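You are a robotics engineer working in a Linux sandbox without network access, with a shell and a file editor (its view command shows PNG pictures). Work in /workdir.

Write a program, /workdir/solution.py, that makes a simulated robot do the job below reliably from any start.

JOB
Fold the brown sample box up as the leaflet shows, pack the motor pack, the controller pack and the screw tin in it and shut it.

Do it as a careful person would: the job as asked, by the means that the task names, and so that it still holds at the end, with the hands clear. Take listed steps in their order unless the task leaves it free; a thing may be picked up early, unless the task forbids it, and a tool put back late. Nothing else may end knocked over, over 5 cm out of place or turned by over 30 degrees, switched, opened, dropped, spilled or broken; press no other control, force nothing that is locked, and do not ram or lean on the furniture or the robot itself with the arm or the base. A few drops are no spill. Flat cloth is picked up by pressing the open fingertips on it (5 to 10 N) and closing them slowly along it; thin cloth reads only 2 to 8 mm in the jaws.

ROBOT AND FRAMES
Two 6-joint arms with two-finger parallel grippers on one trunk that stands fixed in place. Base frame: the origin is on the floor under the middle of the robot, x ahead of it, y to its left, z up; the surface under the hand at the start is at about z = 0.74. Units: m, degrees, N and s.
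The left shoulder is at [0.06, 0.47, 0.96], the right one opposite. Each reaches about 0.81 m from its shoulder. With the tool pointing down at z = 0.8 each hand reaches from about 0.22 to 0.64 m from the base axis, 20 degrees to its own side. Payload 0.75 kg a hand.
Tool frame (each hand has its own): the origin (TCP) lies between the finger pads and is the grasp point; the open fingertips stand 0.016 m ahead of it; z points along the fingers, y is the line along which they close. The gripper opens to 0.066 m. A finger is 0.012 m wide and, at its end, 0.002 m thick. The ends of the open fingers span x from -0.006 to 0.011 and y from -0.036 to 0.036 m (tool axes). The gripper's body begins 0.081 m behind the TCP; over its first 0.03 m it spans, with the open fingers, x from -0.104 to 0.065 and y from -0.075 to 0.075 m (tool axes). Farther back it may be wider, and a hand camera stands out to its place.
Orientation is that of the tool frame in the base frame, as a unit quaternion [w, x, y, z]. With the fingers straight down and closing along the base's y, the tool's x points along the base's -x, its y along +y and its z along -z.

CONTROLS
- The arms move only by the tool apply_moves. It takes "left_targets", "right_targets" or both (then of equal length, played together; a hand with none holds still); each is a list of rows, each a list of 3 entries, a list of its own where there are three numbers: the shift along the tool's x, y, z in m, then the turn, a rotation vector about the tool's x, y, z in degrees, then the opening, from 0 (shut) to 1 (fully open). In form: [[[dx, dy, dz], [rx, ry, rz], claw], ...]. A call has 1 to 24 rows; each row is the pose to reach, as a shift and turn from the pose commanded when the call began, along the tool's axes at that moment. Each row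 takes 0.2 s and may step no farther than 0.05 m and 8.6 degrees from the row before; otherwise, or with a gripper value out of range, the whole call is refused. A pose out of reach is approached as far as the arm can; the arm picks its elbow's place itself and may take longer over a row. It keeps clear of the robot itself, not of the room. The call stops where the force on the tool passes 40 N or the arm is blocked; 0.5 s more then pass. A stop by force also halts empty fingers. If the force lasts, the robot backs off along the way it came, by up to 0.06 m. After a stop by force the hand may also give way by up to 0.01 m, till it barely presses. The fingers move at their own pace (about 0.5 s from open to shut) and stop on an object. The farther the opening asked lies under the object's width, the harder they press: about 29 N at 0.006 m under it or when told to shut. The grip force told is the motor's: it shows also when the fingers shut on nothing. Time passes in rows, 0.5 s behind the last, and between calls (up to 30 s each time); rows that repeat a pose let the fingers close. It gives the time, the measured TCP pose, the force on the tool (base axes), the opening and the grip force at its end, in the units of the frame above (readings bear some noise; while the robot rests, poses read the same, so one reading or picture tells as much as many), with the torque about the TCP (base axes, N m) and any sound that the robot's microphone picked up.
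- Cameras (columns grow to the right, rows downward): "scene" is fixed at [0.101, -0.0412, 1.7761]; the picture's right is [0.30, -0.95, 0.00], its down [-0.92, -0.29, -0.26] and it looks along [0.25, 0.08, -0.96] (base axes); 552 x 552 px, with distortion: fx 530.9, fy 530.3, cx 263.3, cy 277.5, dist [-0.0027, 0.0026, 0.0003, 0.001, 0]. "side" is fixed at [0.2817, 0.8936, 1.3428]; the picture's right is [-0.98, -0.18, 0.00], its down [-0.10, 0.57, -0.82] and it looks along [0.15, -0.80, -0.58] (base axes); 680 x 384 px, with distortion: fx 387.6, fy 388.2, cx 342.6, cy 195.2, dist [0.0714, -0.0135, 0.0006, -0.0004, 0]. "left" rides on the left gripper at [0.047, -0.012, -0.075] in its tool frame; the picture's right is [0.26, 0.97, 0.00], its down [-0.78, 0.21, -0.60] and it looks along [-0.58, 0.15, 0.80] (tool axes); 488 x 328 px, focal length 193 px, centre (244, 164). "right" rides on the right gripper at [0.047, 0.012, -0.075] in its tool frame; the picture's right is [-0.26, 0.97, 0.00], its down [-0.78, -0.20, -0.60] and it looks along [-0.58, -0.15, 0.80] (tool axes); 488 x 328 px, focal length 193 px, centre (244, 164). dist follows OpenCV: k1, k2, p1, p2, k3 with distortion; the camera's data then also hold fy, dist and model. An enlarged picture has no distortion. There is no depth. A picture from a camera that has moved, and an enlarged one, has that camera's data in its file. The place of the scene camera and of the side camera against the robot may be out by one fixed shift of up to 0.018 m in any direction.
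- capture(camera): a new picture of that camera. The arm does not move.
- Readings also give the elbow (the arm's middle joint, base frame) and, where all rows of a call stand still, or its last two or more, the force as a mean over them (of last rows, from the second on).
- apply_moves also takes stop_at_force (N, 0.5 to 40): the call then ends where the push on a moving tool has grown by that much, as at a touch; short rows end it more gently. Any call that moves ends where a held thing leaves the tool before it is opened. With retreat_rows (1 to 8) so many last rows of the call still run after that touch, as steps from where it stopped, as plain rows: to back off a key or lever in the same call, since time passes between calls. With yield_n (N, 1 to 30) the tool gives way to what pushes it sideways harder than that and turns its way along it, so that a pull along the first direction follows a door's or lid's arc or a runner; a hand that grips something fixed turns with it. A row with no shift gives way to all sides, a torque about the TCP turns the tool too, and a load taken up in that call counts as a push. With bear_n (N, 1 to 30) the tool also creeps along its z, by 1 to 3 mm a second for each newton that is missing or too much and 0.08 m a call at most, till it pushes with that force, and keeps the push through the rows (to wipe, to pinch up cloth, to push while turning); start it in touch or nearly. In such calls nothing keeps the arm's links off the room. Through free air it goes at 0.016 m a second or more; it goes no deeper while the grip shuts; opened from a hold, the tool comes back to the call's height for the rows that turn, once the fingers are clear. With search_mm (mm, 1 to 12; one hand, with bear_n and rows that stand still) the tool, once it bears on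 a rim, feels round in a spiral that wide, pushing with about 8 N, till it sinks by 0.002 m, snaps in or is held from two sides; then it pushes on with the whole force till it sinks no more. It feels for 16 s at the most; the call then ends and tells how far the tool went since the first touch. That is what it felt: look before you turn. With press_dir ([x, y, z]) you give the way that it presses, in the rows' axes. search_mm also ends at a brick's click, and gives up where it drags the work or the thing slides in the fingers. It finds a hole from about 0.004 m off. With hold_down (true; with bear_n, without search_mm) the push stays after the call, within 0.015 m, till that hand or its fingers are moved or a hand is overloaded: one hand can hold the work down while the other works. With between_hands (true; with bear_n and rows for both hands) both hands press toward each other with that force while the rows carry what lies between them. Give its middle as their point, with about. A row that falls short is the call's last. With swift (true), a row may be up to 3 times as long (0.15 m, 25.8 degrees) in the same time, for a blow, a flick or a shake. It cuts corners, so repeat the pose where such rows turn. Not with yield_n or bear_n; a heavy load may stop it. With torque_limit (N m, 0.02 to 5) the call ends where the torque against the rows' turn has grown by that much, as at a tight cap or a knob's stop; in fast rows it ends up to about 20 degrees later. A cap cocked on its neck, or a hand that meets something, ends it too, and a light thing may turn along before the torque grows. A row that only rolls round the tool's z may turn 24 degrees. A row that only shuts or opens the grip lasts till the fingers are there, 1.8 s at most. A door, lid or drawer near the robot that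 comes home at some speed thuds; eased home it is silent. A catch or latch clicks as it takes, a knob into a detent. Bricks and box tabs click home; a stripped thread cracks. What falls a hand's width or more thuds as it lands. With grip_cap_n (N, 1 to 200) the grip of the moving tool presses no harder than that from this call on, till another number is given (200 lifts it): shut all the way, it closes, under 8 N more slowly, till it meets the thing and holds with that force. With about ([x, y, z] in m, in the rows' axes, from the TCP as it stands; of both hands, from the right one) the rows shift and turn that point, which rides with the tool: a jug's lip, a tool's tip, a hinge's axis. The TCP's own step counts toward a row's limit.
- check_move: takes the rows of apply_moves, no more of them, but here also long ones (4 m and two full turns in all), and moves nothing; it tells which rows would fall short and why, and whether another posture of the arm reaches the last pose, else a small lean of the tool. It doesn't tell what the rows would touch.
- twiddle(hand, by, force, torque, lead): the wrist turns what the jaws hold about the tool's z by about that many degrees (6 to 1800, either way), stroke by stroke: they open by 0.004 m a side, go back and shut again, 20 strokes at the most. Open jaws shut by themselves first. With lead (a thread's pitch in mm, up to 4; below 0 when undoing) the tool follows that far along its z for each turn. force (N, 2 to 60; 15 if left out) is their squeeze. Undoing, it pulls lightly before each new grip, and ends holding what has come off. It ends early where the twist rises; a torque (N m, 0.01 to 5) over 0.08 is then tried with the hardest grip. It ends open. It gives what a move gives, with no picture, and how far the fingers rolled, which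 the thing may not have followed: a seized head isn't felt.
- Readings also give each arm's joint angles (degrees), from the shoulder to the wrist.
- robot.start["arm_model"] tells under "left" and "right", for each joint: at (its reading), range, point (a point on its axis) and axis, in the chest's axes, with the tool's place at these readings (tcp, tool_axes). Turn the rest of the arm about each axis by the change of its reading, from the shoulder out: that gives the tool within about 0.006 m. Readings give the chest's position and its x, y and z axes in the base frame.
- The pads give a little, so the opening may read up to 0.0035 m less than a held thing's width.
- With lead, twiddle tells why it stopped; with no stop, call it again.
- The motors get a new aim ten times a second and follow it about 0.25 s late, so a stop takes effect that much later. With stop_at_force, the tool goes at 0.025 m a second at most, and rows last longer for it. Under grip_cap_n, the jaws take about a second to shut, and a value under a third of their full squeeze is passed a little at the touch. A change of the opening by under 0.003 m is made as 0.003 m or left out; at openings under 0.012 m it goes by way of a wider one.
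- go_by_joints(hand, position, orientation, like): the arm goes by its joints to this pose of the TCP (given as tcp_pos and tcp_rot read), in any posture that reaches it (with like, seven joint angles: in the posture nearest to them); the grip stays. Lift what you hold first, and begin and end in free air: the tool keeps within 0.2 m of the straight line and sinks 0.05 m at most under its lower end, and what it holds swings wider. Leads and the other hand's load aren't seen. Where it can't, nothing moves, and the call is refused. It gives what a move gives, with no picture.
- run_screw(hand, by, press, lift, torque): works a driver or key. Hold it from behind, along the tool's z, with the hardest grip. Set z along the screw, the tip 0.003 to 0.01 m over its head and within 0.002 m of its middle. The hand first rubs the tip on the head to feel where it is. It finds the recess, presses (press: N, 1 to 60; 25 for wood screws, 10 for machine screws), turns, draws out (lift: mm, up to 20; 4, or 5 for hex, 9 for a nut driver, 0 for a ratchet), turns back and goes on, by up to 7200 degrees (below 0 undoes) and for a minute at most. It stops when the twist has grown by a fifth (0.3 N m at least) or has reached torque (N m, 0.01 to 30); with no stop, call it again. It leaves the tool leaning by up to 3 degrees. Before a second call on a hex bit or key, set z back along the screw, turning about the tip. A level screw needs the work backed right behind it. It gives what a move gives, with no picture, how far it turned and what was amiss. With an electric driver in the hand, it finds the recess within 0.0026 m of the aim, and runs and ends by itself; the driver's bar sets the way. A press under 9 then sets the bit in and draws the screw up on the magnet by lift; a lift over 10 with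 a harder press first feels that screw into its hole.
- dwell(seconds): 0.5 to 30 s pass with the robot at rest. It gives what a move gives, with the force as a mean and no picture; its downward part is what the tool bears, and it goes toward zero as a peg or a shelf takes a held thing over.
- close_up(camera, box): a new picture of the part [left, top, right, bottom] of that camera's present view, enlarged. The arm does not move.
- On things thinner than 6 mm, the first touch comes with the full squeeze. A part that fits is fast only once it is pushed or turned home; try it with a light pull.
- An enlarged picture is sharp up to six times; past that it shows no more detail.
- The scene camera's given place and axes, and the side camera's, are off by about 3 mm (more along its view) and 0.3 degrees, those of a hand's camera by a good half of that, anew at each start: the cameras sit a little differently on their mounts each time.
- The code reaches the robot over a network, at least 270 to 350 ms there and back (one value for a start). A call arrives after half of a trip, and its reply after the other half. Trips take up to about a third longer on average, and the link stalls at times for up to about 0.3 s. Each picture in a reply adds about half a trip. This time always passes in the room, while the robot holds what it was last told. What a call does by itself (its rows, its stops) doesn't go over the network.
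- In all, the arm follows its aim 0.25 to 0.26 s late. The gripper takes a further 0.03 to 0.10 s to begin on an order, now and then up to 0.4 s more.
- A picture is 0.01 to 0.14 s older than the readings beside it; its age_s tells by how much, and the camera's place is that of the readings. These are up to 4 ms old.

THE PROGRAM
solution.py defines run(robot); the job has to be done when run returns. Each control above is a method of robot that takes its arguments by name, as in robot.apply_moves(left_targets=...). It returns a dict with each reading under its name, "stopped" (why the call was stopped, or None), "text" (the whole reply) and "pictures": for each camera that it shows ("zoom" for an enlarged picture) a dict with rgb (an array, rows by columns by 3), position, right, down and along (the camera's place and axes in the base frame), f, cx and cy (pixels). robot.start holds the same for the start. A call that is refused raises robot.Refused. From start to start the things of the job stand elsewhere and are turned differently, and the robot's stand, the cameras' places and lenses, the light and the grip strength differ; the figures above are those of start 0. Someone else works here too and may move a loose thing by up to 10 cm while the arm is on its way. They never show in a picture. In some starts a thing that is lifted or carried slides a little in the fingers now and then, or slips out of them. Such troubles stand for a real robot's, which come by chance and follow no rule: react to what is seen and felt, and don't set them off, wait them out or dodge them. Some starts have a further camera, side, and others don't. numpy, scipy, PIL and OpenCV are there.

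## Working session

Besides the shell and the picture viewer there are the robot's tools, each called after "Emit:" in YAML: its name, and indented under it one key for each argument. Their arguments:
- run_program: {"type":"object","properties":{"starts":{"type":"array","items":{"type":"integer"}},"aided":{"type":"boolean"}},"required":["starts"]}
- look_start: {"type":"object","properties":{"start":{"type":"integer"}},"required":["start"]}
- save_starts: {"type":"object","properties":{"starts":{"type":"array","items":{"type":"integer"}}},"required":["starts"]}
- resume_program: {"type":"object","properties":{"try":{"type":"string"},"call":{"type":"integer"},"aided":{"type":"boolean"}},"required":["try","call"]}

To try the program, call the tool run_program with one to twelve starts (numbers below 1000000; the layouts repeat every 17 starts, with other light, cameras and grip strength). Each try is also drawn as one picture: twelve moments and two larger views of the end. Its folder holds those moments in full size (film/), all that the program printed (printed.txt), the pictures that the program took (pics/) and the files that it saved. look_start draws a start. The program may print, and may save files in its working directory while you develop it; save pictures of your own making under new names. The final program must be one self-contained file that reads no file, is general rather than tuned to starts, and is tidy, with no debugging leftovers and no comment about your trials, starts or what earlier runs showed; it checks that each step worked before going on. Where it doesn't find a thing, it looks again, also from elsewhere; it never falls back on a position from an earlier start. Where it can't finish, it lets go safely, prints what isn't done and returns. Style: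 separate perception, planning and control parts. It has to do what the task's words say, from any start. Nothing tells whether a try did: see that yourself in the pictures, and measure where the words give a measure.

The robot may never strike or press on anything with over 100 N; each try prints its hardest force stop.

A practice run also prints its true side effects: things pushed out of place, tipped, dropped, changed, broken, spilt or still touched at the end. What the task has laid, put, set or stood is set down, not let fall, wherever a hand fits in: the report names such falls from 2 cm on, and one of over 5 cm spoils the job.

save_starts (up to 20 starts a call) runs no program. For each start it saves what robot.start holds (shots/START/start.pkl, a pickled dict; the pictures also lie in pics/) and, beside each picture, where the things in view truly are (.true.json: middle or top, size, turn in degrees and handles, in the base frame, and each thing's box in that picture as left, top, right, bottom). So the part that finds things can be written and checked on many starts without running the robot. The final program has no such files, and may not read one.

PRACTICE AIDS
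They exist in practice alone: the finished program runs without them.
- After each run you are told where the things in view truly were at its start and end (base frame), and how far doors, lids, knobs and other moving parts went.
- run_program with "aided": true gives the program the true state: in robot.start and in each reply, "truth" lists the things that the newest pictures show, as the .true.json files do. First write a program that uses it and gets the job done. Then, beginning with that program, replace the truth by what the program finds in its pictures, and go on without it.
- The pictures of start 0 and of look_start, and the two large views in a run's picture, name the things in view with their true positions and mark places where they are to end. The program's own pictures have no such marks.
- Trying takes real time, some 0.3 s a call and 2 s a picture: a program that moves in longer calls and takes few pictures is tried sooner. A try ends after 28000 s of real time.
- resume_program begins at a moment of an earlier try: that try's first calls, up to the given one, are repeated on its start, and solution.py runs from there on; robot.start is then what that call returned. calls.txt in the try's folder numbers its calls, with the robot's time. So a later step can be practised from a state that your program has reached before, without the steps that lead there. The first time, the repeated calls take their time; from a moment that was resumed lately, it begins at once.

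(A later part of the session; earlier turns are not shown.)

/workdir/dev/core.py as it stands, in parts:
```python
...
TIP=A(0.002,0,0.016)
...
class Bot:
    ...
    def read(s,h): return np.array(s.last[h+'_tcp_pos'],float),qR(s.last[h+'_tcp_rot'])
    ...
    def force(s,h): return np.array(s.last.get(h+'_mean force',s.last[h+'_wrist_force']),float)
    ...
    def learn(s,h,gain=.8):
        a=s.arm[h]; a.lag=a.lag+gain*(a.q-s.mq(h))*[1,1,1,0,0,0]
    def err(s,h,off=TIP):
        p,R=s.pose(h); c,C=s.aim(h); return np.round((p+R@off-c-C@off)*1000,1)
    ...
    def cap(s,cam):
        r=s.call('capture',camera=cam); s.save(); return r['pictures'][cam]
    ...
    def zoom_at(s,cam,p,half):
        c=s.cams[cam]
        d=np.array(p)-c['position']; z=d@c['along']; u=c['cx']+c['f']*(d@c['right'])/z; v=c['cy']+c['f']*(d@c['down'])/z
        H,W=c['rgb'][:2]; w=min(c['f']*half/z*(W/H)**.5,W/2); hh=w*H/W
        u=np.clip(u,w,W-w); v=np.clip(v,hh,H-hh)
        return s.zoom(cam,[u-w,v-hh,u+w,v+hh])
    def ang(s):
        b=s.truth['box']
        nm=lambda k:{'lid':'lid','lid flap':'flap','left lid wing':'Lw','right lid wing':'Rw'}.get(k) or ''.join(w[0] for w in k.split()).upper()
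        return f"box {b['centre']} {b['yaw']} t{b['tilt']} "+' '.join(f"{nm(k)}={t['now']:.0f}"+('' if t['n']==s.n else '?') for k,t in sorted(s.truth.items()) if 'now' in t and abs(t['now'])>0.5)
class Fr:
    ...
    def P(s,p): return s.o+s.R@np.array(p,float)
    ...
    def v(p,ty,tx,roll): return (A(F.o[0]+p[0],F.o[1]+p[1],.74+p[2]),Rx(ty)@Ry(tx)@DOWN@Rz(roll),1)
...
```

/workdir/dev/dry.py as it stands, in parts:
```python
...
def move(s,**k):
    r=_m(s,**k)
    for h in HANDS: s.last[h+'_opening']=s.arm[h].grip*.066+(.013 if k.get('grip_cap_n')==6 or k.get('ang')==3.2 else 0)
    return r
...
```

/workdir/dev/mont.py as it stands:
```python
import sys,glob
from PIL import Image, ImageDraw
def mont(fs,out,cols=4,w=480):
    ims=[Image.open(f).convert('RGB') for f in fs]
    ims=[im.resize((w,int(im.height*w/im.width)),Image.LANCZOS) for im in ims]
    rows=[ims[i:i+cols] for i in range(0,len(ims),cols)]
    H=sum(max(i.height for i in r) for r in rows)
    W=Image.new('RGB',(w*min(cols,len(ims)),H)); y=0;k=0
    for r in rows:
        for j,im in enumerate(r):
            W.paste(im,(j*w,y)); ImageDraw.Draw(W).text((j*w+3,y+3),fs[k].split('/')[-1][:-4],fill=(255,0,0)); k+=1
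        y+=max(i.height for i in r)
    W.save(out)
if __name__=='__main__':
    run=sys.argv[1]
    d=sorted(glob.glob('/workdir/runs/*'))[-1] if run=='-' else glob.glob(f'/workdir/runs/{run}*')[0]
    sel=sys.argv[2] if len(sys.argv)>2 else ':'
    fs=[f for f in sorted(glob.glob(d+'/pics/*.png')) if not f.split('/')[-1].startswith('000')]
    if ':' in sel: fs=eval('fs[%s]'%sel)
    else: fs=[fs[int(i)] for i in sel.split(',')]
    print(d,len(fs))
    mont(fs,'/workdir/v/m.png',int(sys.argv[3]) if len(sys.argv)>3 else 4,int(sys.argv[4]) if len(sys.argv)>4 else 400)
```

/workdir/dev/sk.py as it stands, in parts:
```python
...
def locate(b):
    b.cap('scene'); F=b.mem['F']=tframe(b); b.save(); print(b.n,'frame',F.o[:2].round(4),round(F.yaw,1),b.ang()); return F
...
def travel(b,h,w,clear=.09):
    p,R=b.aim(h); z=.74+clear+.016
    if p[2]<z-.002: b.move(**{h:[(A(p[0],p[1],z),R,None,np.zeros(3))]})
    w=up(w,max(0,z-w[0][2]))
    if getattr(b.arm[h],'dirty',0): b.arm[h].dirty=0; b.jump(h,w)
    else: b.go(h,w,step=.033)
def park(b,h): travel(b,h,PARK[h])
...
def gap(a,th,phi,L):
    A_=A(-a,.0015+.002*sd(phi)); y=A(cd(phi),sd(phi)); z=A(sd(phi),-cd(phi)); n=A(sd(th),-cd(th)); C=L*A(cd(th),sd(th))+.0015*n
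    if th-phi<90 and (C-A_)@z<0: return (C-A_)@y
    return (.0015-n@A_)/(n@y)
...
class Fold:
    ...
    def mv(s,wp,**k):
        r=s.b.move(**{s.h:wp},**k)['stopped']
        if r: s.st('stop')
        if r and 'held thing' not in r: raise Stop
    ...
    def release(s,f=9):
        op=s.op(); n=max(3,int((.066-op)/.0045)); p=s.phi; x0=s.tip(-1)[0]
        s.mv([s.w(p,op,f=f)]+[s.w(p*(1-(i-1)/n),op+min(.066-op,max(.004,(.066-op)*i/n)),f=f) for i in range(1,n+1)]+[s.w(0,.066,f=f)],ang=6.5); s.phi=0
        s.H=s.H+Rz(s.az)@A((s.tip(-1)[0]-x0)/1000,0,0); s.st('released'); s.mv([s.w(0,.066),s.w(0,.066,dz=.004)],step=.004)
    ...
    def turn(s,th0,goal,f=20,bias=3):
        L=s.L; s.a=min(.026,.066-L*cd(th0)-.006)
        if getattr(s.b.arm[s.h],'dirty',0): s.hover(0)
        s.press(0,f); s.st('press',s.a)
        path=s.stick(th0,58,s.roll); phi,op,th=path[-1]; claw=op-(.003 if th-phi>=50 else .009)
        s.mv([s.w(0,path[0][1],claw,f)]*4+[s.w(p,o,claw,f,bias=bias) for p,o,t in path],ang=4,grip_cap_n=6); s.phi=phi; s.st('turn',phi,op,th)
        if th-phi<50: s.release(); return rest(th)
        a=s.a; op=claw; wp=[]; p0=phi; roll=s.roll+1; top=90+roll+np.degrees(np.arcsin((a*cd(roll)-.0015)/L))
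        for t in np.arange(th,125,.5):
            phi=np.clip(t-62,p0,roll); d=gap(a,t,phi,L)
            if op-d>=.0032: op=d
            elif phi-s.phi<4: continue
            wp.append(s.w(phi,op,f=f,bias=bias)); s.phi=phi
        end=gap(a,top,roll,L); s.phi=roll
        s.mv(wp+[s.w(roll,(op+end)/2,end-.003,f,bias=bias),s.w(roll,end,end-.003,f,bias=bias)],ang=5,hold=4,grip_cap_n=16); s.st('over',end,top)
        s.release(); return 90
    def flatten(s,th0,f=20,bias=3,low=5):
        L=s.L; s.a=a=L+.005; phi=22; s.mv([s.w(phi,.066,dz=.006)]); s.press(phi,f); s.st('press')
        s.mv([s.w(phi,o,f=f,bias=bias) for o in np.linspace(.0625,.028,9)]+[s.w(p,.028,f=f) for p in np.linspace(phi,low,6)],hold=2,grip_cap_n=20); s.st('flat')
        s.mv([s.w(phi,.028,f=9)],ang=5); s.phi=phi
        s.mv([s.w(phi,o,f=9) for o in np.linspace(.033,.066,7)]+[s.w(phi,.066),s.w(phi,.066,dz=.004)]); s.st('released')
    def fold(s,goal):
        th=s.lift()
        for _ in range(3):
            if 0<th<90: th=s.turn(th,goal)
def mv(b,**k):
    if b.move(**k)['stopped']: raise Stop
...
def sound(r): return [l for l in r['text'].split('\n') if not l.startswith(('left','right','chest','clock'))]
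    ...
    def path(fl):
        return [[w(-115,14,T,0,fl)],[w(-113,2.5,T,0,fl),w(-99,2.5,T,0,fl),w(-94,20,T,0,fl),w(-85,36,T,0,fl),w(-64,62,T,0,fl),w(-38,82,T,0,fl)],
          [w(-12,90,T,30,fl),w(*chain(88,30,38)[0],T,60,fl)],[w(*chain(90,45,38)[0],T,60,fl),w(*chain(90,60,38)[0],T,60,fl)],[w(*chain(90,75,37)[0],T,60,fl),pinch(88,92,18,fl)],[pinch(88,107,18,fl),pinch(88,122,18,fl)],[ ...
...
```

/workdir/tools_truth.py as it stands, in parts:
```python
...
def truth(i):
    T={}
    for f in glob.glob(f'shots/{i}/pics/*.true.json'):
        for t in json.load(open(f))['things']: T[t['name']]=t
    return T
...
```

View /workdir/v/m.png

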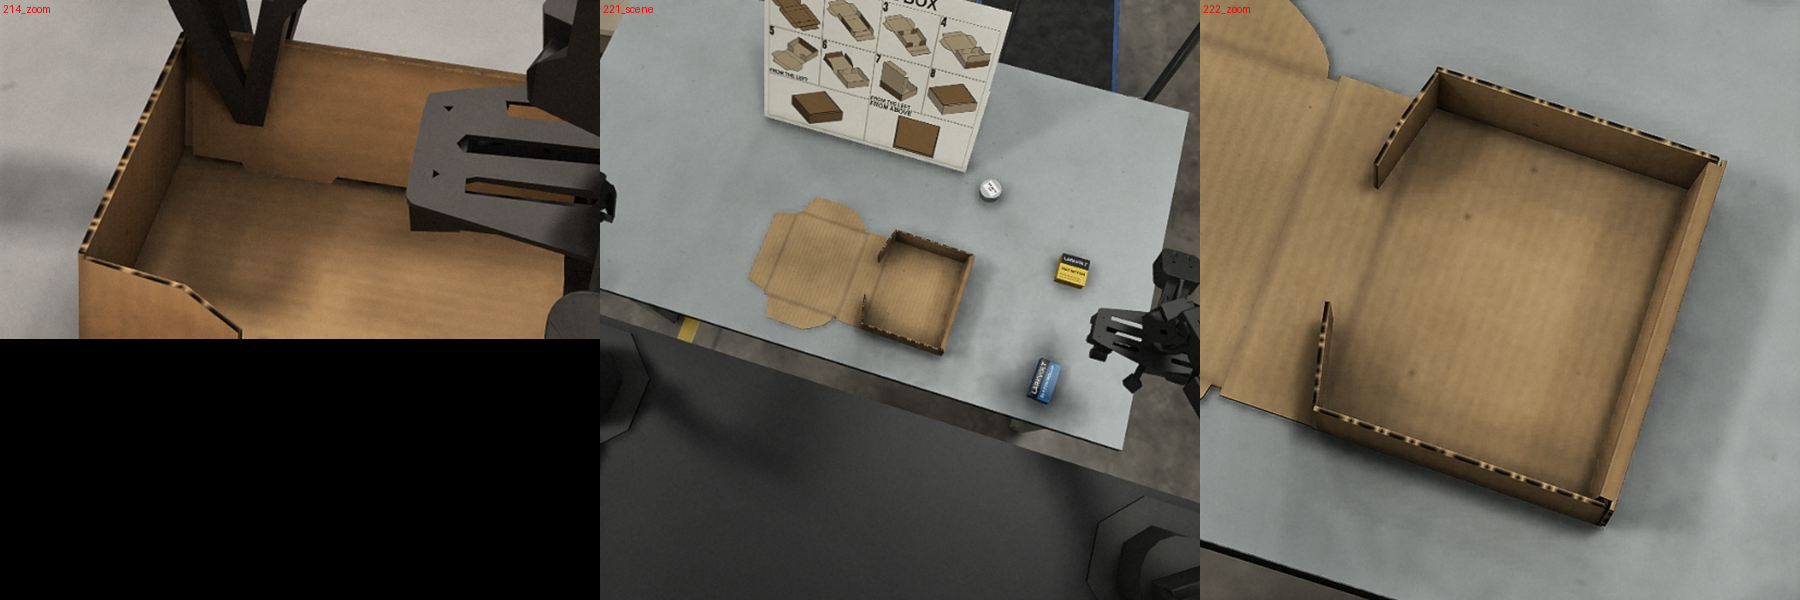

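View /workdir/v/leaf.png

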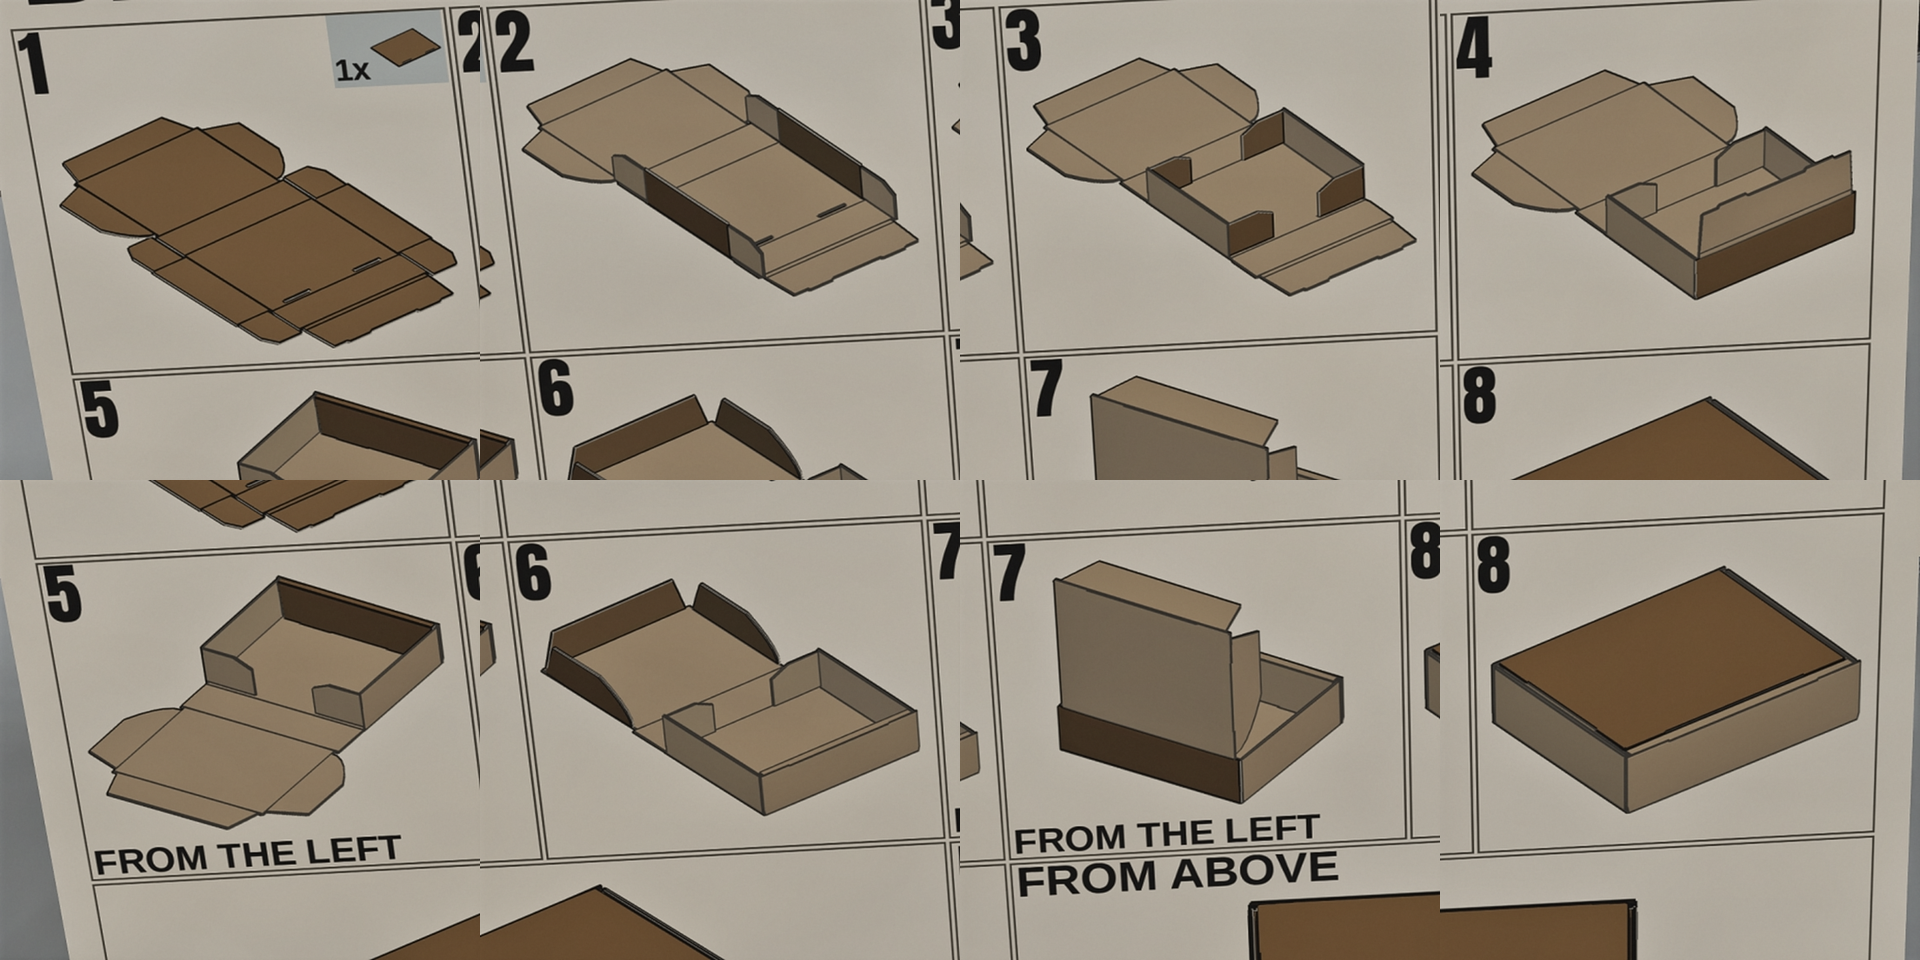

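```bash
cd /workdir; cat > solution.py <<'E'
import sys; sys.path.insert(0,'/workdir/dev')
from sk import *
def run(robot):
    b=Bot(robot,('043_start0',176)); F=b.mem['F']; h='right'
    def w(X,z,claw,y=5,f=(0,0,0)): return F.w([X,y/1000-.0765,z/1000],DOWN,claw/66,F=f)
    def st(t,r):
        print(b.n,t,b.err(h),b.force(h).round(),b.last[h+'_opening'],b.last[h+'_grasp_force'],sound(r),[(k,b.truth[k]['now']) for k in('front wall','wall top','inner wall')],b.truth['box']['centre'])
    b.arm[h].off=TIP; travel(b,h,w(.05,70,30)); mv(b,right=[w(.05,62,30)]); b.learn(h)
    st('down',b.move(right=[w(.05,6,30),w(.05,6,20)],step=.01,grip_cap_n=200))
    st('pinch',b.move(right=[w(.05,6,0)],hold=4))
    b.zoom_at('side',F.P([0.03,-.07,.02]),.06)
    st('press',b.move(right=[w(.05,6,0,f=(0,0,-8))],hold=2))
    st('open',b.move(right=[w(.05,6,25)],hold=2))
    print(b.truth['inner wall'],b.truth['wall top'],b.truth['front wall'])
    mv(b,right=[w(.05,70,25)]); print(b.ang())
E
python3 dev/dry.py 0
```

```text
dry ok
```

Emit:
resume_program:
  try: "043_start0"
  call: 176
  aided: true

```text
start 0: the program ran to its end; ended at 442 s after 8 calls; force stops 0; side effects: none; picture: runs/045_start0/film.png
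truly, at the start (base frame, m): brown sample box middle [0.382, 0.159, 0.741], turned 25.0 degrees; motor pack middle [0.466, -0.169, 0.751], turned -46.0 degrees; brown sample box inside top [0.381, 0.16, 0.743], turned 25.0 degrees; controller pack middle [0.306, -0.26, 0.75], turned -6.0 degrees; screw tin middle [0.634, -0.077, 0.75], turned 50.0 degrees; brown sample box left front ear middle [0.32, 0.017, 0.741], turned to -0.0 degrees (shut 90.0, open 0.0); brown sample box left side middle [0.276, 0.11, 0.741], turned to 0.0 degrees (shut 90.0, open 0.0); brown sample box front wall middle [0.424, 0.067, 0.741], turned to -0.0 degrees (shut 90.0, open 0.0); brown sample box wall top middle [0.436, 0.041, 0.741], turned to -0.0 degrees (shut 90.0, open 0.0); brown sample box inner wall middle [0.448, 0.016, 0.741], turned to -0.0 degrees (shut 90.0, open 0.0); brown sample box left back ear middle [0.234, 0.201, 0.741], turned to 0.0 degrees (shut 90.0, open 0.0); brown sample box back wall middle [0.339, 0.25, 0.741], turned to -0.0 degrees (shut 90.0, open 0.0); brown sample box right front ear middle [0.53, 0.114, 0.741], turned to -0.0 degrees (shut 90.0, open 0.0); brown sample box right side middle [0.487, 0.207, 0.741], turned to 0.0 degrees (shut 90.0, open 0.0); brown sample box right back ear middle [0.445, 0.299, 0.741], turned to 0.0 degrees (shut 90.0, open 0.0); brown sample box left lid wing middle [0.202, 0.296, 0.741], turned to 0.0 degrees (shut 90.0, open 0.0)
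truly, at the end (base frame, m): brown sample box middle [0.391, 0.002, 0.741], turned -2.0 degrees; motor pack middle [0.52, -0.263, 0.751], turned -90.0 degrees; brown sample box inside top [0.391, 0.003, 0.743], turned -2.0 degrees; controller pack middle [0.306, -0.26, 0.75], turned -6.0 degrees; screw tin middle [0.634, -0.077, 0.75], turned 50.0 degrees; brown sample box right front ear middle [0.451, -0.074, 0.767], turned to 89.6 degrees (shut 90.0, open 0.0); brown sample box wall top middle [0.389, -0.072, 0.792], turned to 69.6 degrees (shut 90.0, open 0.0); brown sample box inner wall middle [0.389, -0.068, 0.769], turned to 108.7 degrees (shut 90.0, open 0.0); brown sample box front wall middle [0.388, -0.075, 0.766], turned to 89.8 degrees (shut 90.0, open 0.0); brown sample box right side middle [0.483, -0.001, 0.766], turned to 88.3 degrees (shut 90.0, open 0.0); brown sample box right back ear middle [0.459, 0.08, 0.767], turned to 75.2 degrees (shut 90.0, open 0.0); brown sample box left side middle [0.299, 0.005, 0.766], turned to 88.3 degrees (shut 90.0, open 0.0); brown sample box back wall middle [0.394, 0.103, 0.742], turned to 0.2 degrees (shut 90.0, open 0.0); brown sample box left back ear middle [0.328, 0.083, 0.767], turned to 76.5 degrees (shut 90.0, open 0.0); brown sample box lid middle [0.397, 0.199, 0.742], turned to -0.2 degrees (shut 90.0, open 0.0); brown sample box right lid wing middle [0.503, 0.199, 0.742], turned to 0.1 degrees (shut 90.0, open 0.0)
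truly, parts that move: brown sample box left front ear turns from 90 (shut) to 0 (open) degrees: -0 at the start, -0 to 89.6 on the way, 89.6 at the end; brown sample box left side turns from 90 (shut) to 0 (open) degrees: 0 at the start, 0 to 89.4 on the way, 88.3 at the end; brown sample box front wall turns from 90 (shut) to 0 (open) degrees: -0 at the start, -0 to 89.9 on the way, 89.8 at the end; brown sample box wall top turns from 90 (shut) to 0 (open) degrees: -0 at the start, -0 to 71.6 on the way, 69.6 at the end; brown sample box inner wall turns from 90 (shut) to 0 (open) degrees: -0 at the start, -0 to 108.7 on the way, 108.7 at the end; brown sample box left back ear turns from 90 (shut) to 0 (open) degrees: 0 at the start, 0 to 76.7 on the way, 76.5 at the end; brown sample box back wall turns from 90 (shut) to 0 (open) degrees: -0 at the start, -0.5 to 0.2 on the way, 0.2 at the end; brown sample box right front ear turns from 90 (shut) to 0 (open) degrees: -0 at the start, -0 to 89.6 on the way, 89.6 at the end
179 down [-0.6  0.8  1.7] [-0. -1.  1.] 0.0196 0.1 [] [('front wall', 89.5), ('wall top', 70.2), ('inner wall', 104.7)] [0.391, -0.001, 0.742]
180 pinch [-0.9  0.6  1.4] [1. 1. 5.] 0.0081 29.0 [] [('front wall', 89.9), ('wall top', 71.6), ('inner wall', 108.6)] [0.391, 0.001, 0.742]
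182 press [-0.8  0.6  1.3] [ 3.  4. 14.] 0.0081 28.6 [] [('front wall', 89.9), ('wall top', 71.6), ('inner wall', 108.6)] [0.391, 0.001, 0.742]
183 open [-2.8 -3.  -3. ] [-4. -4.  2.] 0.0252 0.0 [] [('front wall', 89.8), ('wall top', 69.6), ('inner wall', 108.7)] [0.391, 0.002, 0.741]
{'name': 'brown sample box inner wall', 'centre': [0.389, -0.068, 0.769], 'handles': [[0.389, -0.067, 0.753]], 'moves': 'turns', 'axis': [-1.0, 0.03, 0.0], 'pivot': [0.389, -0.069, 0.793], 'now': 108.7, 'shut_open': [90.0, 0.0], 'n': 183} {'name': 'brown sample box wall top', 'centre': [0.389, -0.072, 0.792], 'moves': 'turns', 'axis': [-1.0, 0.03, 0.0], 'pivot': [0.388, -0.075, 0.791], 'now': 69.6, 'shut_open': [90.0, 0.0], 'n': 183} {'name': 'brown sample box front wall', 'centre': [0.388, -0.075, 0.766], 'moves': 'turns', 'axis': [-1.0, 0.03, 0.0], 'pivot': [0.388, -0.075, 0.741], 'now': 89.8, 'shut_open': [90.0, 0.0], 'n': 183}
box [0.391, 0.002, 0.741] -2.0 t0 FW=90 IW=109 LBE=76 LFE=90? Lw=1? LS=88 RBE=75 RFE=90 RS=88 WT=70
```

```bash
cd /workdir; cat > solution.py <<'E'
import sys; sys.path.insert(0,'/workdir/dev')
from sk import *
def hz(b,h,p,half):
    c=b.cap(h); b.cams[h]={a:(v if a!='rgb' else v.shape) for a,v in c.items()}; b.zoom_at(h,p,half)
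def run(robot):
    b=Bot(robot,('045_start0',184)); F=b.mem['F']; h='right'
    def st(t,r):
        print(b.n,t,b.err(h),b.force(h).round(),b.last[h+'_opening'],b.last[h+'_grasp_force'],sound(r),[(k,b.truth[k]['now']) for k in('front wall','wall top','inner wall')],b.truth['box']['centre'])
    b.zoom_at('side',F.P([0.05,-.07,.01]),.04)
    def w(X,z,f=0): return F.w([X,-.070,z],Rz(90)@DOWN,0.,F=[0,0,-f])
    b.arm[h].off=TIP; travel(b,h,w(.05,.07)); mv(b,right=[w(.05,.064)]); b.learn(h)
    for z,f in((.055,3),(.053,10),(.052,20),(.065,0)):
        st(f,b.move(right=[w(.05,z,f)],step=.004))
    b.zoom_at('side',F.P([0.05,-.07,.01]),.04)
    park(b,h)
    travel(b,'left',F.w([0.0,-.01,.04],Rx(-10)@Rz(90)@DOWN,1.)); mv(b,left=[F.w([0.0,-.01,.04],Rx(-10)@Rz(90)@DOWN,1.)])
    hz(b,'left',F.P([0.05,-.07,.005]),.03)
E
python3 dev/dry.py 0
```

```text
[] AttributeError("'NoneType' object has no attribute 'items'")
, -0.0)] [0.382, 0.159, 0.741]
191 20 [-0.  0. -0.] [ 0. -0. -0.] 0.0 0.0 [''] [('front wall', -0.0), ('wall top', -0.0), ('inner wall', -0.0)] [0.382, 0.159, 0.741]
192 0 [-0. -0. -0.] [ 0. -0. -0.] 0.0 0.0 [''] [('front wall', -0.0), ('wall top', -0.0), ('inner wall', -0.0)] [0.382, 0.159, 0.741]
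```

Emit:
resume_program:
  try: "045_start0"
  call: 184
  aided: true

```text
start 0: the program ran to its end; ended at 468 s after 15 calls; force stops 0; side effects: none; picture: runs/046_start0/film.png
truly, at the start (base frame, m): brown sample box middle [0.382, 0.159, 0.741], turned 25.0 degrees; motor pack middle [0.466, -0.169, 0.751], turned -46.0 degrees; brown sample box inside top [0.381, 0.16, 0.743], turned 25.0 degrees; controller pack middle [0.306, -0.26, 0.75], turned -6.0 degrees; screw tin middle [0.634, -0.077, 0.75], turned 50.0 degrees; brown sample box left front ear middle [0.32, 0.017, 0.741], turned to -0.0 degrees (shut 90.0, open 0.0); brown sample box left side middle [0.276, 0.11, 0.741], turned to 0.0 degrees (shut 90.0, open 0.0); brown sample box front wall middle [0.424, 0.067, 0.741], turned to -0.0 degrees (shut 90.0, open 0.0); brown sample box wall top middle [0.436, 0.041, 0.741], turned to -0.0 degrees (shut 90.0, open 0.0); brown sample box inner wall middle [0.448, 0.016, 0.741], turned to -0.0 degrees (shut 90.0, open 0.0); brown sample box left back ear middle [0.234, 0.201, 0.741], turned to 0.0 degrees (shut 90.0, open 0.0); brown sample box back wall middle [0.339, 0.25, 0.741], turned to -0.0 degrees (shut 90.0, open 0.0); brown sample box right front ear middle [0.53, 0.114, 0.741], turned to -0.0 degrees (shut 90.0, open 0.0); brown sample box right side middle [0.487, 0.207, 0.741], turned to 0.0 degrees (shut 90.0, open 0.0); brown sample box right back ear middle [0.445, 0.299, 0.741], turned to 0.0 degrees (shut 90.0, open 0.0); brown sample box left lid wing middle [0.202, 0.296, 0.741], turned to 0.0 degrees (shut 90.0, open 0.0)
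truly, at the end (base frame, m): brown sample box middle [0.391, 0.002, 0.741], turned -2.0 degrees; motor pack middle [0.52, -0.263, 0.751], turned -90.0 degrees; brown sample box inside top [0.391, 0.003, 0.743], turned -2.0 degrees; controller pack middle [0.306, -0.26, 0.75], turned -6.0 degrees; screw tin middle [0.634, -0.077, 0.75], turned 50.0 degrees; brown sample box wall top middle [0.389, -0.072, 0.792], turned to 70.0 degrees (shut 90.0, open 0.0); brown sample box inner wall middle [0.389, -0.068, 0.769], turned to 108.1 degrees (shut 90.0, open 0.0); brown sample box front wall middle [0.388, -0.075, 0.766], turned to 89.7 degrees (shut 90.0, open 0.0); brown sample box right side middle [0.483, -0.001, 0.766], turned to 88.3 degrees (shut 90.0, open 0.0); brown sample box left side middle [0.299, 0.005, 0.766], turned to 88.3 degrees (shut 90.0, open 0.0); brown sample box right back ear middle [0.459, 0.08, 0.767], turned to 75.2 degrees (shut 90.0, open 0.0); brown sample box left back ear middle [0.328, 0.083, 0.767], turned to 76.5 degrees (shut 90.0, open 0.0); brown sample box back wall middle [0.394, 0.103, 0.742], turned to 0.1 degrees (shut 90.0, open 0.0); brown sample box lid middle [0.397, 0.199, 0.742], turned to -0.2 degrees (shut 90.0, open 0.0); brown sample box right lid wing middle [0.503, 0.199, 0.742], turned to 0.1 degrees (shut 90.0, open 0.0); brown sample box left lid wing middle [0.292, 0.205, 0.742], turned to 0.6 degrees (shut 90.0, open 0.0)
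truly, parts that move: brown sample box left front ear turns from 90 (shut) to 0 (open) degrees: -0 at the start, -0 to -0 on the way, -0 at the end; brown sample box left side turns from 90 (shut) to 0 (open) degrees: 0 at the start, 0 to 89.4 on the way, 88.3 at the end; brown sample box front wall turns from 90 (shut) to 0 (open) degrees: -0 at the start, -0 to 89.9 on the way, 89.7 at the end; brown sample box wall top turns from 90 (shut) to 0 (open) degrees: -0 at the start, -0 to 71.6 on the way, 70 at the end; brown sample box inner wall turns from 90 (shut) to 0 (open) degrees: -0 at the start, -0 to 108.7 on the way, 108.1 at the end; brown sample box left back ear turns from 90 (shut) to 0 (open) degrees: 0 at the start, 0 to 76.7 on the way, 76.5 at the end; brown sample box back wall turns from 90 (shut) to 0 (open) degrees: -0 at the start, -0.5 to 0.2 on the way, 0.1 at the end; brown sample box right front ear turns from 90 (shut) to 0 (open) degrees: -0 at the start, -0 to 89.6 on the way, 89.6 at the end
189 3 [-1.  -2.6 -2.3] [-1. -1.  8.] 0.0 22.5 [] [('front wall', 89.8), ('wall top', 69.8), ('inner wall', 108.6)] [0.391, 0.002, 0.741]
190 10 [-1.  -2.5 -0.5] [-3. -4. 17.] 0.0 22.8 [] [('front wall', 89.8), ('wall top', 70.0), ('inner wall', 108.3)] [0.391, 0.002, 0.741]
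191 20 [-0.8 -2.6  0.3] [ 2.  3. 31.] 0.0 22.8 [] [('front wall', 89.8), ('wall top', 70.2), ('inner wall', 108.0)] [0.391, 0.002, 0.741]
192 0 [-0.5 -1.9 -0.4] [ 1. -0. -3.] 0.0 23.0 [] [('front wall', 89.7), ('wall top', 70.0), ('inner wall', 108.1)] [0.391, 0.002, 0.741]
```

```bash
cd /workdir; python3 dev/mont.py - : 2 700
```

```text
/workdir/runs/046_start0 4
```

View /workdir/v/m.png

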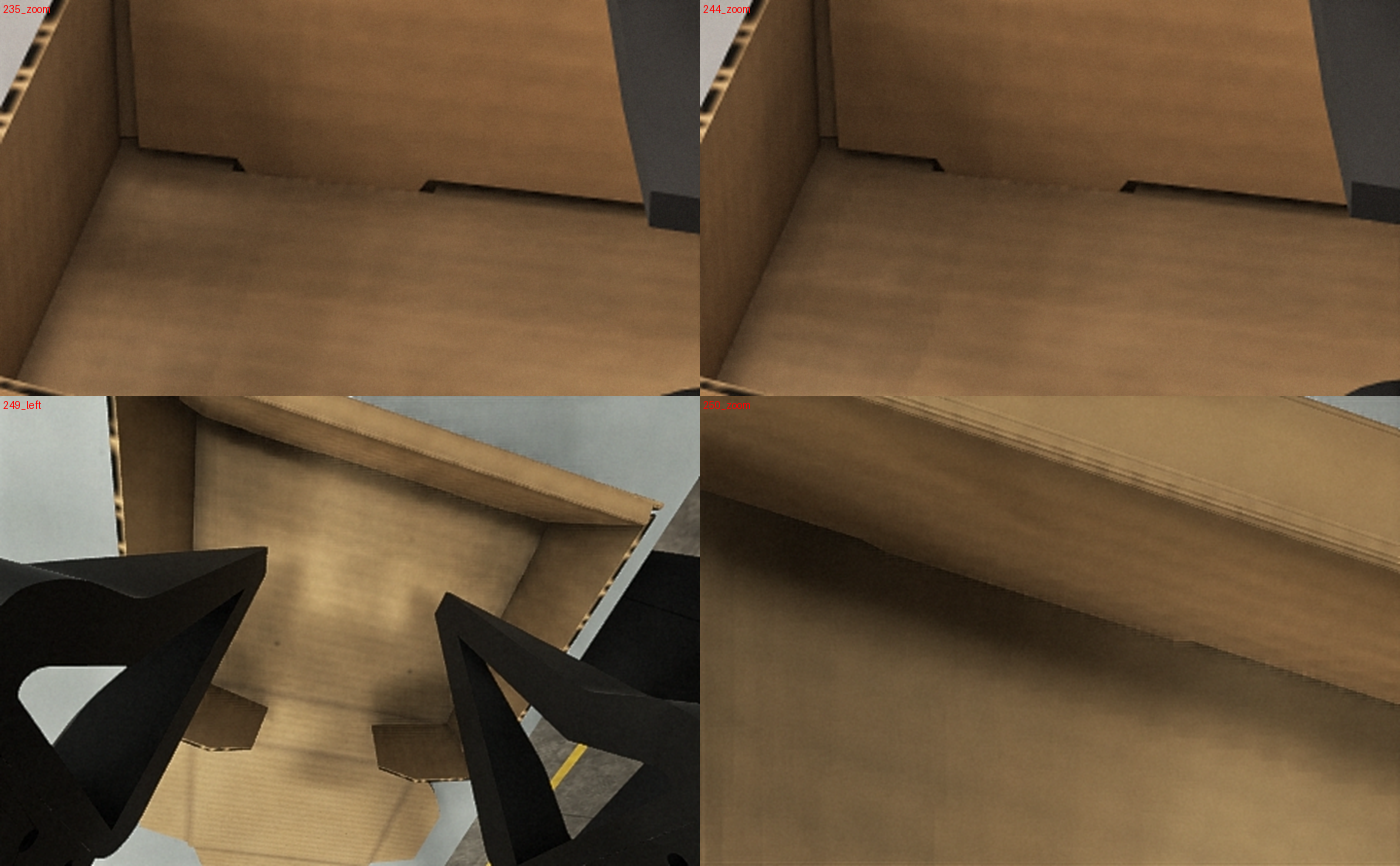

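```bash
cd /workdir; cat > solution.py <<'E'
import sys; sys.path.insert(0,'/workdir/dev')
from sk import *
def run(robot):
    b=Bot(robot,('045_start0',180)); F=b.mem['F']; h='right'
    def w(X,z,claw,y=5,f=(0,0,0)): return F.w([X,y/1000-.0765,z/1000],DOWN,claw/66,F=f)
    def st(t,r):
        print(b.n,t,b.err(h),b.force(h).round(),b.last[h+'_opening'],b.last[h+'_grasp_force'],sound(r),[(k,b.truth[k]['now']) for k in('front wall','wall top','inner wall')],b.truth['box']['centre'])
    for c in(15,10,7,5,3):
        st(c,b.move(right=[w(.05,6,0,f=(0,0,-5))],hold=4,grip_cap_n=c))
    b.zoom_at('side',F.P([0.03,-.07,.02]),.04)
    st('open',b.move(right=[w(.05,6,25)],hold=2))
    mv(b,right=[w(.05,70,25)]); print(b.ang())
    b.zoom_at('side',F.P([0.05,-.07,.01]),.04)
E
python3 dev/dry.py 0
```

```text
dry ok
```

Emit:
resume_program:
  try: "045_start0"
  call: 180
  aided: true

```text
start 0: the program ran to its end; ended at 451 s after 9 calls; force stops 0; side effects: none; picture: runs/047_start0/film.png
truly, at the start (base frame, m): brown sample box middle [0.382, 0.159, 0.741], turned 25.0 degrees; motor pack middle [0.466, -0.169, 0.751], turned -46.0 degrees; brown sample box inside top [0.381, 0.16, 0.743], turned 25.0 degrees; controller pack middle [0.306, -0.26, 0.75], turned -6.0 degrees; screw tin middle [0.634, -0.077, 0.75], turned 50.0 degrees; brown sample box left front ear middle [0.32, 0.017, 0.741], turned to -0.0 degrees (shut 90.0, open 0.0); brown sample box left side middle [0.276, 0.11, 0.741], turned to 0.0 degrees (shut 90.0, open 0.0); brown sample box front wall middle [0.424, 0.067, 0.741], turned to -0.0 degrees (shut 90.0, open 0.0); brown sample box wall top middle [0.436, 0.041, 0.741], turned to -0.0 degrees (shut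 90.0, open 0.0); brown sample box inner wall middle [0.448, 0.016, 0.741], turned to -0.0 degrees (shut 90.0, open 0.0); brown sample box left back ear middle [0.234, 0.201, 0.741], turned to 0.0 degrees (shut 90.0, open 0.0); brown sample box back wall middle [0.339, 0.25, 0.741], turned to -0.0 degrees (shut 90.0, open 0.0); brown sample box right front ear middle [0.53, 0.114, 0.741], turned to -0.0 degrees (shut 90.0, open 0.0); brown sample box right side middle [0.487, 0.207, 0.741], turned to 0.0 degrees (shut 90.0, open 0.0); brown sample box right back ear middle [0.445, 0.299, 0.741], turned to 0.0 degrees (shut 90.0, open 0.0); brown sample box left lid wing middle [0.202, 0.296, 0.741], turned to 0.0 degrees (shut 90.0, open 0.0)
truly, at the end (base frame, m): brown sample box middle [0.39, 0.0, 0.742], turned -2.0 degrees; motor pack middle [0.52, -0.263, 0.751], turned -90.0 degrees; brown sample box inside top [0.391, 0.001, 0.743], turned -2.0 degrees; controller pack middle [0.306, -0.26, 0.75], turned -6.0 degrees; screw tin middle [0.634, -0.077, 0.75], turned 50.0 degrees; brown sample box wall top middle [0.388, -0.074, 0.791], turned to 80.0 degrees (shut 90.0, open 0.0); brown sample box right front ear middle [0.451, -0.076, 0.767], turned to 89.6 degrees (shut 90.0, open 0.0); brown sample box inner wall middle [0.388, -0.07, 0.768], turned to 99.0 degrees (shut 90.0, open 0.0); brown sample box front wall middle [0.388, -0.077, 0.766], turned to 89.5 degrees (shut 90.0, open 0.0); brown sample box right side middle [0.482, -0.004, 0.766], turned to 88.7 degrees (shut 90.0, open 0.0); brown sample box right back ear middle [0.459, 0.077, 0.767], turned to 75.2 degrees (shut 90.0, open 0.0); brown sample box left side middle [0.298, 0.003, 0.766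], turned to 88.7 degrees (shut 90.0, open 0.0); brown sample box back wall middle [0.394, 0.101, 0.742], turned to -0.0 degrees (shut 90.0, open 0.0); brown sample box left back ear middle [0.328, 0.081, 0.767], turned to 76.5 degrees (shut 90.0, open 0.0); brown sample box lid middle [0.398, 0.197, 0.741], turned to -0.0 degrees (shut 90.0, open 0.0); brown sample box right lid wing middle [0.503, 0.196, 0.742], turned to 0.1 degrees (shut 90.0, open 0.0)
truly, parts that move: brown sample box left front ear turns from 90 (shut) to 0 (open) degrees: -0 at the start, -0 to -0 on the way, -0 at the end; brown sample box left side turns from 90 (shut) to 0 (open) degrees: 0 at the start, 0 to 89.4 on the way, 88.7 at the end; brown sample box front wall turns from 90 (shut) to 0 (open) degrees: -0 at the start, -0 to 89.9 on the way, 89.5 at the end; brown sample box wall top turns from 90 (shut) to 0 (open) degrees: -0 at the start, -0 to 80.4 on the way, 80 at the end; brown sample box inner wall turns from 90 (shut) to 0 (open) degrees: -0 at the start, -0 to 108.6 on the way, 99 at the end; brown sample box left back ear turns from 90 (shut) to 0 (open) degrees: 0 at the start, 0 to 76.7 on the way, 76.5 at the end; brown sample box back wall turns from 90 (shut) to 0 (open) degrees: -0 at the start, -0.5 to 0.1 on the way, -0 at the end; brown sample box right front ear turns from 90 (shut) to 0 (open) degrees: -0 at the start, -0 to 89.6 on the way, 89.6 at the end
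181 15 [-0.8  0.9  1.2] [-1. -0. 10.] 0.0085 15.4 [] [('front wall', 89.9), ('wall top', 72.0), ('inner wall', 108.1)] [0.391, 0.001, 0.742]
182 10 [-0.8  0.7  1. ] [-1. -0.  9.] 0.0089 10.0 [] [('front wall', 89.8), ('wall top', 74.0), ('inner wall', 106.2)] [0.391, 0.001, 0.742]
183 7 [-0.9  0.6  0.5] [1. 2. 9.] 0.0089 6.8 [] [('front wall', 89.6), ('wall top', 79.1), ('inner wall', 101.3)] [0.391, 0.001, 0.742]
184 5 [-0.9  0.5  0.3] [-0.  0.  8.] 0.0089 6.3 [] [('front wall', 89.6), ('wall top', 80.1), ('inner wall', 100.3)] [0.391, 0.001, 0.742]
185 3 [-1.9 -0.6 -2.8] [0. 0. 6.] 0.0092 4.3 ['heard: click, click'] [('front wall', 89.6), ('wall top', 80.4), ('inner wall', 100.0)] [0.391, 0.0, 0.742]
187 open [-2.5 -1.5 -4. ] [-1. -2.  1.] 0.0252 0.0 [] [('front wall', 89.5), ('wall top', 80.0), ('inner wall', 99.0)] [0.391, 0.0, 0.741]
box [0.39, 0.0, 0.742] -2.0 t0 FW=90 IW=99 LBE=76 LFE=90? Lw=1? LS=89 RBE=75 RFE=90 RS=89 WT=80
```

```bash
cd /workdir; python3 - <<'E'
s=open('dev/sk.py').read()
s=s.replace("top=90+roll+np.degrees(np.arcsin((a*cd(roll)-.0015)/L))","top=min(goal,90+roll+np.degrees(np.arcsin((a*cd(roll)-.0015)/L)))")
s=s.replace("for t in np.arange(th,125,.5):","for t in np.arange(th,min(125,goal-4),.5):")
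s=s.replace("end=gap(a,top,roll,L); s.phi=roll","roll=min(roll,max(p0,top-62)); end=gap(a,top,roll,L); s.phi=roll")
s=s.replace("s.release(); return 90","s.release(); return 99")
open('dev/sk.py','w').write(s)
E
cat > solution.py <<'E'
import sys; sys.path.insert(0,'/workdir/dev')
from sk import *
def run(robot):
    b=Bot(robot,('047_start0',188)); F=b.mem['F']; h='right'
    def w(X,z,f=0): return F.w([X,-.070,z],Rz(90)@DOWN,0.,F=[0,0,-f])
    b.arm[h].off=TIP; travel(b,h,w(.0,.07)); mv(b,right=[w(.0,.064)],grip_cap_n=200); b.learn(h)
    for z,f in((.054,3),(.052,12),(.065,0)):
        r=b.move(right=[w(.0,z,f)],step=.004); print(b.n,b.err(h),b.force(h).round(),sound(r),b.ang())
    park(b,h); F=locate(b)
    W=Fold(b,'left',F,(-.0885,.21),180,.0395,name='left lid wing'); W.fold(170); W.flatten(84); park(b,'left'); F=locate(b)
    W=Fold(b,'left',F,(.0885,.21),0,.0395,name='right lid wing'); W.fold(170); W.flatten(84); park(b,'left'); F=locate(b)
    W=Fold(b,'left',F,(0,.2684),90,.0406,name='lid flap',roll=35); W.fold(105); park(b,'left'); F=locate(b)
    b.zoom_at('side',F.P([0,0.15,.03]),.2)
E
python3 dev/dry.py 0
```

```text
dry ok
```

Emit:
resume_program:
  try: "047_start0"
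  call: 188
  aided: true

```text
start 0: the program ran to its end; ended at 618 s after 63 calls; force stops 0; side effects: none; picture: runs/048_start0/film.png
truly, at the start (base frame, m): brown sample box middle [0.382, 0.159, 0.741], turned 25.0 degrees; motor pack middle [0.466, -0.169, 0.751], turned -46.0 degrees; brown sample box inside top [0.381, 0.16, 0.743], turned 25.0 degrees; controller pack middle [0.306, -0.26, 0.75], turned -6.0 degrees; screw tin middle [0.634, -0.077, 0.75], turned 50.0 degrees; brown sample box left front ear middle [0.32, 0.017, 0.741], turned to -0.0 degrees (shut 90.0, open 0.0); brown sample box left side middle [0.276, 0.11, 0.741], turned to 0.0 degrees (shut 90.0, open 0.0); brown sample box front wall middle [0.424, 0.067, 0.741], turned to -0.0 degrees (shut 90.0, open 0.0); brown sample box wall top middle [0.436, 0.041, 0.741], turned to -0.0 degrees (shut 90.0, open 0.0); brown sample box inner wall middle [0.448, 0.016, 0.741], turned to -0.0 degrees (shut 90.0, open 0.0); brown sample box left back ear middle [0.234, 0.201, 0.741], turned to 0.0 degrees (shut 90.0, open 0.0); brown sample box back wall middle [0.339, 0.25, 0.741], turned to -0.0 degrees (shut 90.0, open 0.0); brown sample box right front ear middle [0.53, 0.114, 0.741], turned to -0.0 degrees (shut 90.0, open 0.0); brown sample box right side middle [0.487, 0.207, 0.741], turned to 0.0 degrees (shut 90.0, open 0.0); brown sample box right back ear middle [0.445, 0.299, 0.741], turned to 0.0 degrees (shut 90.0, open 0.0); brown sample box left lid wing middle [0.202, 0.296, 0.741], turned to 0.0 degrees (shut 90.0, open 0.0)
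truly, at the end (base frame, m): brown sample box middle [0.38, -0.011, 0.741], turned -3.0 degrees; motor pack middle [0.52, -0.263, 0.751], turned -90.0 degrees; brown sample box inside top [0.38, -0.01, 0.743], turned -3.0 degrees; controller pack middle [0.306, -0.26, 0.75], turned -6.0 degrees; screw tin middle [0.634, -0.077, 0.75], turned 50.0 degrees; brown sample box wall top middle [0.377, -0.085, 0.791], turned to 85.1 degrees (shut 90.0, open 0.0); brown sample box front wall middle [0.377, -0.088, 0.766], turned to 89.4 degrees (shut 90.0, open 0.0); brown sample box inner wall middle [0.377, -0.081, 0.767], turned to 94.1 degrees (shut 90.0, open 0.0); brown sample box right front ear middle [0.44, -0.087, 0.767], turned to 89.6 degrees (shut 90.0, open 0.0); brown sample box lid flap middle [0.393, 0.276, 0.749], turned to 20.4 degrees (shut 90.0, open 0.0); brown sample box left lid wing middle [0.302, 0.193, 0.76], turned to 90.8 degrees (shut 90.0, open 0.0); brown sample box left side middle [0.289, -0.007, 0.766], turned to 88.9 degrees (shut 90.0, open 0.0); brown sample box right side middle [0.472, -0.015, 0.766], turned to 88.9 degrees (shut 90.0, open 0.0); brown sample box lid middle [0.389, 0.186, 0.741], turned to -0.0 degrees (shut 90.0, open 0.0); brown sample box right lid wing middle [0.478, 0.185, 0.76], turned to 82.7 degrees (shut 90.0, open 0.0); brown sample box left back ear middle [0.319, 0.071, 0.766], turned to 76.5 degrees (shut 90.0, open 0.0)
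truly, parts that move: brown sample box left front ear turns from 90 (shut) to 0 (open) degrees: -0 at the start, -0 to -0 on the way, -0 at the end; brown sample box left side turns from 90 (shut) to 0 (open) degrees: 0 at the start, 0 to 89.4 on the way, 88.9 at the end; brown sample box front wall turns from 90 (shut) to 0 (open) degrees: -0 at the start, -0 to 89.9 on the way, 89.4 at the end; brown sample box wall top turns from 90 (shut) to 0 (open) degrees: -0 at the start, -0 to 85.1 on the way, 85.1 at the end; brown sample box inner wall turns from 90 (shut) to 0 (open) degrees: -0 at the start, -0 to 108.6 on the way, 94.1 at the end; brown sample box left back ear turns from 90 (shut) to 0 (open) degrees: 0 at the start, 0 to 76.7 on the way, 76.5 at the end; brown sample box back wall turns from 90 (shut) to 0 (open) degrees: -0 at the start, -0.5 to 0.1 on the way, -0 at the end; brown sample box right front ear turns from 90 (shut) to 0 (open) degrees: -0 at the start, -0 to 89.6 on the way, 89.6 at the end
 [-15.4   1.5   2.7] Bz 2.8 op 0.0659 0.0 [-4.  3.  2.] H -7.5 yaw -0.7 TH 28.2
206 press 0.0256 A [-28.4   1.9   2.6] Bz 2.4 op 0.0659 0.0 [-1.  1. 20.] H -7.4 yaw -0.8 TH 28.2
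207 turn 33.0924 0.0417 89.377 A [-26.4   2.    4. ] Bz 25.3 op 0.0392 0.0 [ 6. -3. 24.] H -4.8 yaw -0.5 TH 84.4
208 over 0.0084 159.8302 A [-26.2   2.    4.2] Bz 9.7 op 0.0078 20.7 [ 7. -4. 24.] H -3.9 yaw -0.5 TH 153.8
209 released A [-26.2  -0.2   2.8] Bz 2.9 op 0.0659 0.3 [-3.  2.  3.] H -5.4 yaw -0.8 TH 83.7
212 press A [-48.4   4.1   3.5] Bz 27.3 op 0.0651 0.1 [-2.  1. 18.] H -4.7 yaw -0.6 TH 83.7
213 flat A [-42.5   2.4   2.9] Bz 5.5 op 0.0274 0.0 [-6.  4. 13.] H -1.7 yaw -0.5 TH 165.1
215 released A [-46.4   4.2  11. ] Bz 35.4 op 0.0659 0.0 [-3.  2. -3.] H -4.1 yaw -0.4 TH 90.8
218 frame [ 0.3917 -0.0004] -2.8 box [0.392, 0.0, 0.742] -3.0 t0 FW=89 IW=94 LBE=76? LFE=90? Lw=91 LS=89 RBE=75? RFE=90? RS=89 WT=85
fold flip 1 [19, -1]
222 pinch A [-18.1  -4.    3.6] Bz 2.1 op 0.0585 5.3 [ 7. -3. 19.] H -0.4 yaw -0.0 TH 0.4
224 lift 67.0 0.0473 0.0195 A [-23.6  -1.1   3.9] Bz 36.5 op 0.0477 5.6 [ 6. -2. 28.] H -7.7 yaw 0.6 TH 62.2
225 released A [-19.5  -2.4   3.5] Bz 3.2 op 0.0659 1.0 [-5.  3. 16.] H -5.1 yaw 0.9 TH 30.4
227 press 0.026 A [-24.7  -4.    3.4] Bz 3.5 op 0.0651 0.0 [ 5. -1. 28.] H -5.1 yaw 0.9 TH 30.4
228 turn 27.8189 0.0433 84.485 A [-29.5  -2.2   3.8] Bz 23.2 op 0.0425 5.0 [ 6. -3. 18.] H -9.1 yaw 1.0 TH 75.7
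229 over 0.0083 160.3066 A [-28.2  -1.5   4.2] Bz 9.2 op 0.007 18.0 [ 4. -1. 23.] H -9.1 yaw 1.0 TH 151.9
230 released A [-28.2  -3.4   3.2] Bz 2.5 op 0.0659 0.1 [-6.  3. 15.] H -9.6 yaw 0.9 TH 82.7
233 press A [-44.2  -1.9   3.4] Bz 27.2 op 0.064 0.1 [ 3. -1. 23.] H -9.5 yaw 1.0 TH 82.7
234 flat A [-43.4  -0.7   3.3] Bz 5.9 op 0.0289 2.4 [-3.  2. 23.] H -10.7 yaw 0.9 TH 139.7
236 released A [-44.4  -3.6   7. ] Bz 31.4 op 0.0659 0.1 [-0. -0. -2.] H -11.8 yaw 0.7 TH 82.7
239 frame [0.3787 0.0026] -2.1 box [0.379, 0.003, 0.742] -2.0 t0 FW=89 IW=94 LBE=76? LFE=90? Lw=91 LS=89 RBE=75? RFE=90? Rw=83 RS=89 WT=85
fold flip 1 [26, 18]
243 pinch A [-18.5   3.    2.6] Bz -0.3 op 0.0625 5.6 [ 6.  2. 30.] H 0.6 yaw 0.2 TH 0.1
245 lift 55.8 0.0536 0.0224 A [-14.3   0.4   3.7] Bz 29.8 op 0.0466 3.8 [13.  9. 30.] H -5.2 yaw 0.1 TH 46.7
246 released A [-14.3  -1.8   2.8] Bz 2.0 op 0.0655 0.1 [ 2. -5.  7.] H -4.5 yaw -0.4 TH 20.4
250 frame [ 0.3804 -0.0111] -2.6 box [0.38, -0.011, 0.741] -3.0 t0 FW=89 IW=94 LBE=76 LFE=90? Lw=91 LS=89 flap=20 RBE=75? RFE=90? Rw=83 RS=89 WT=85
```

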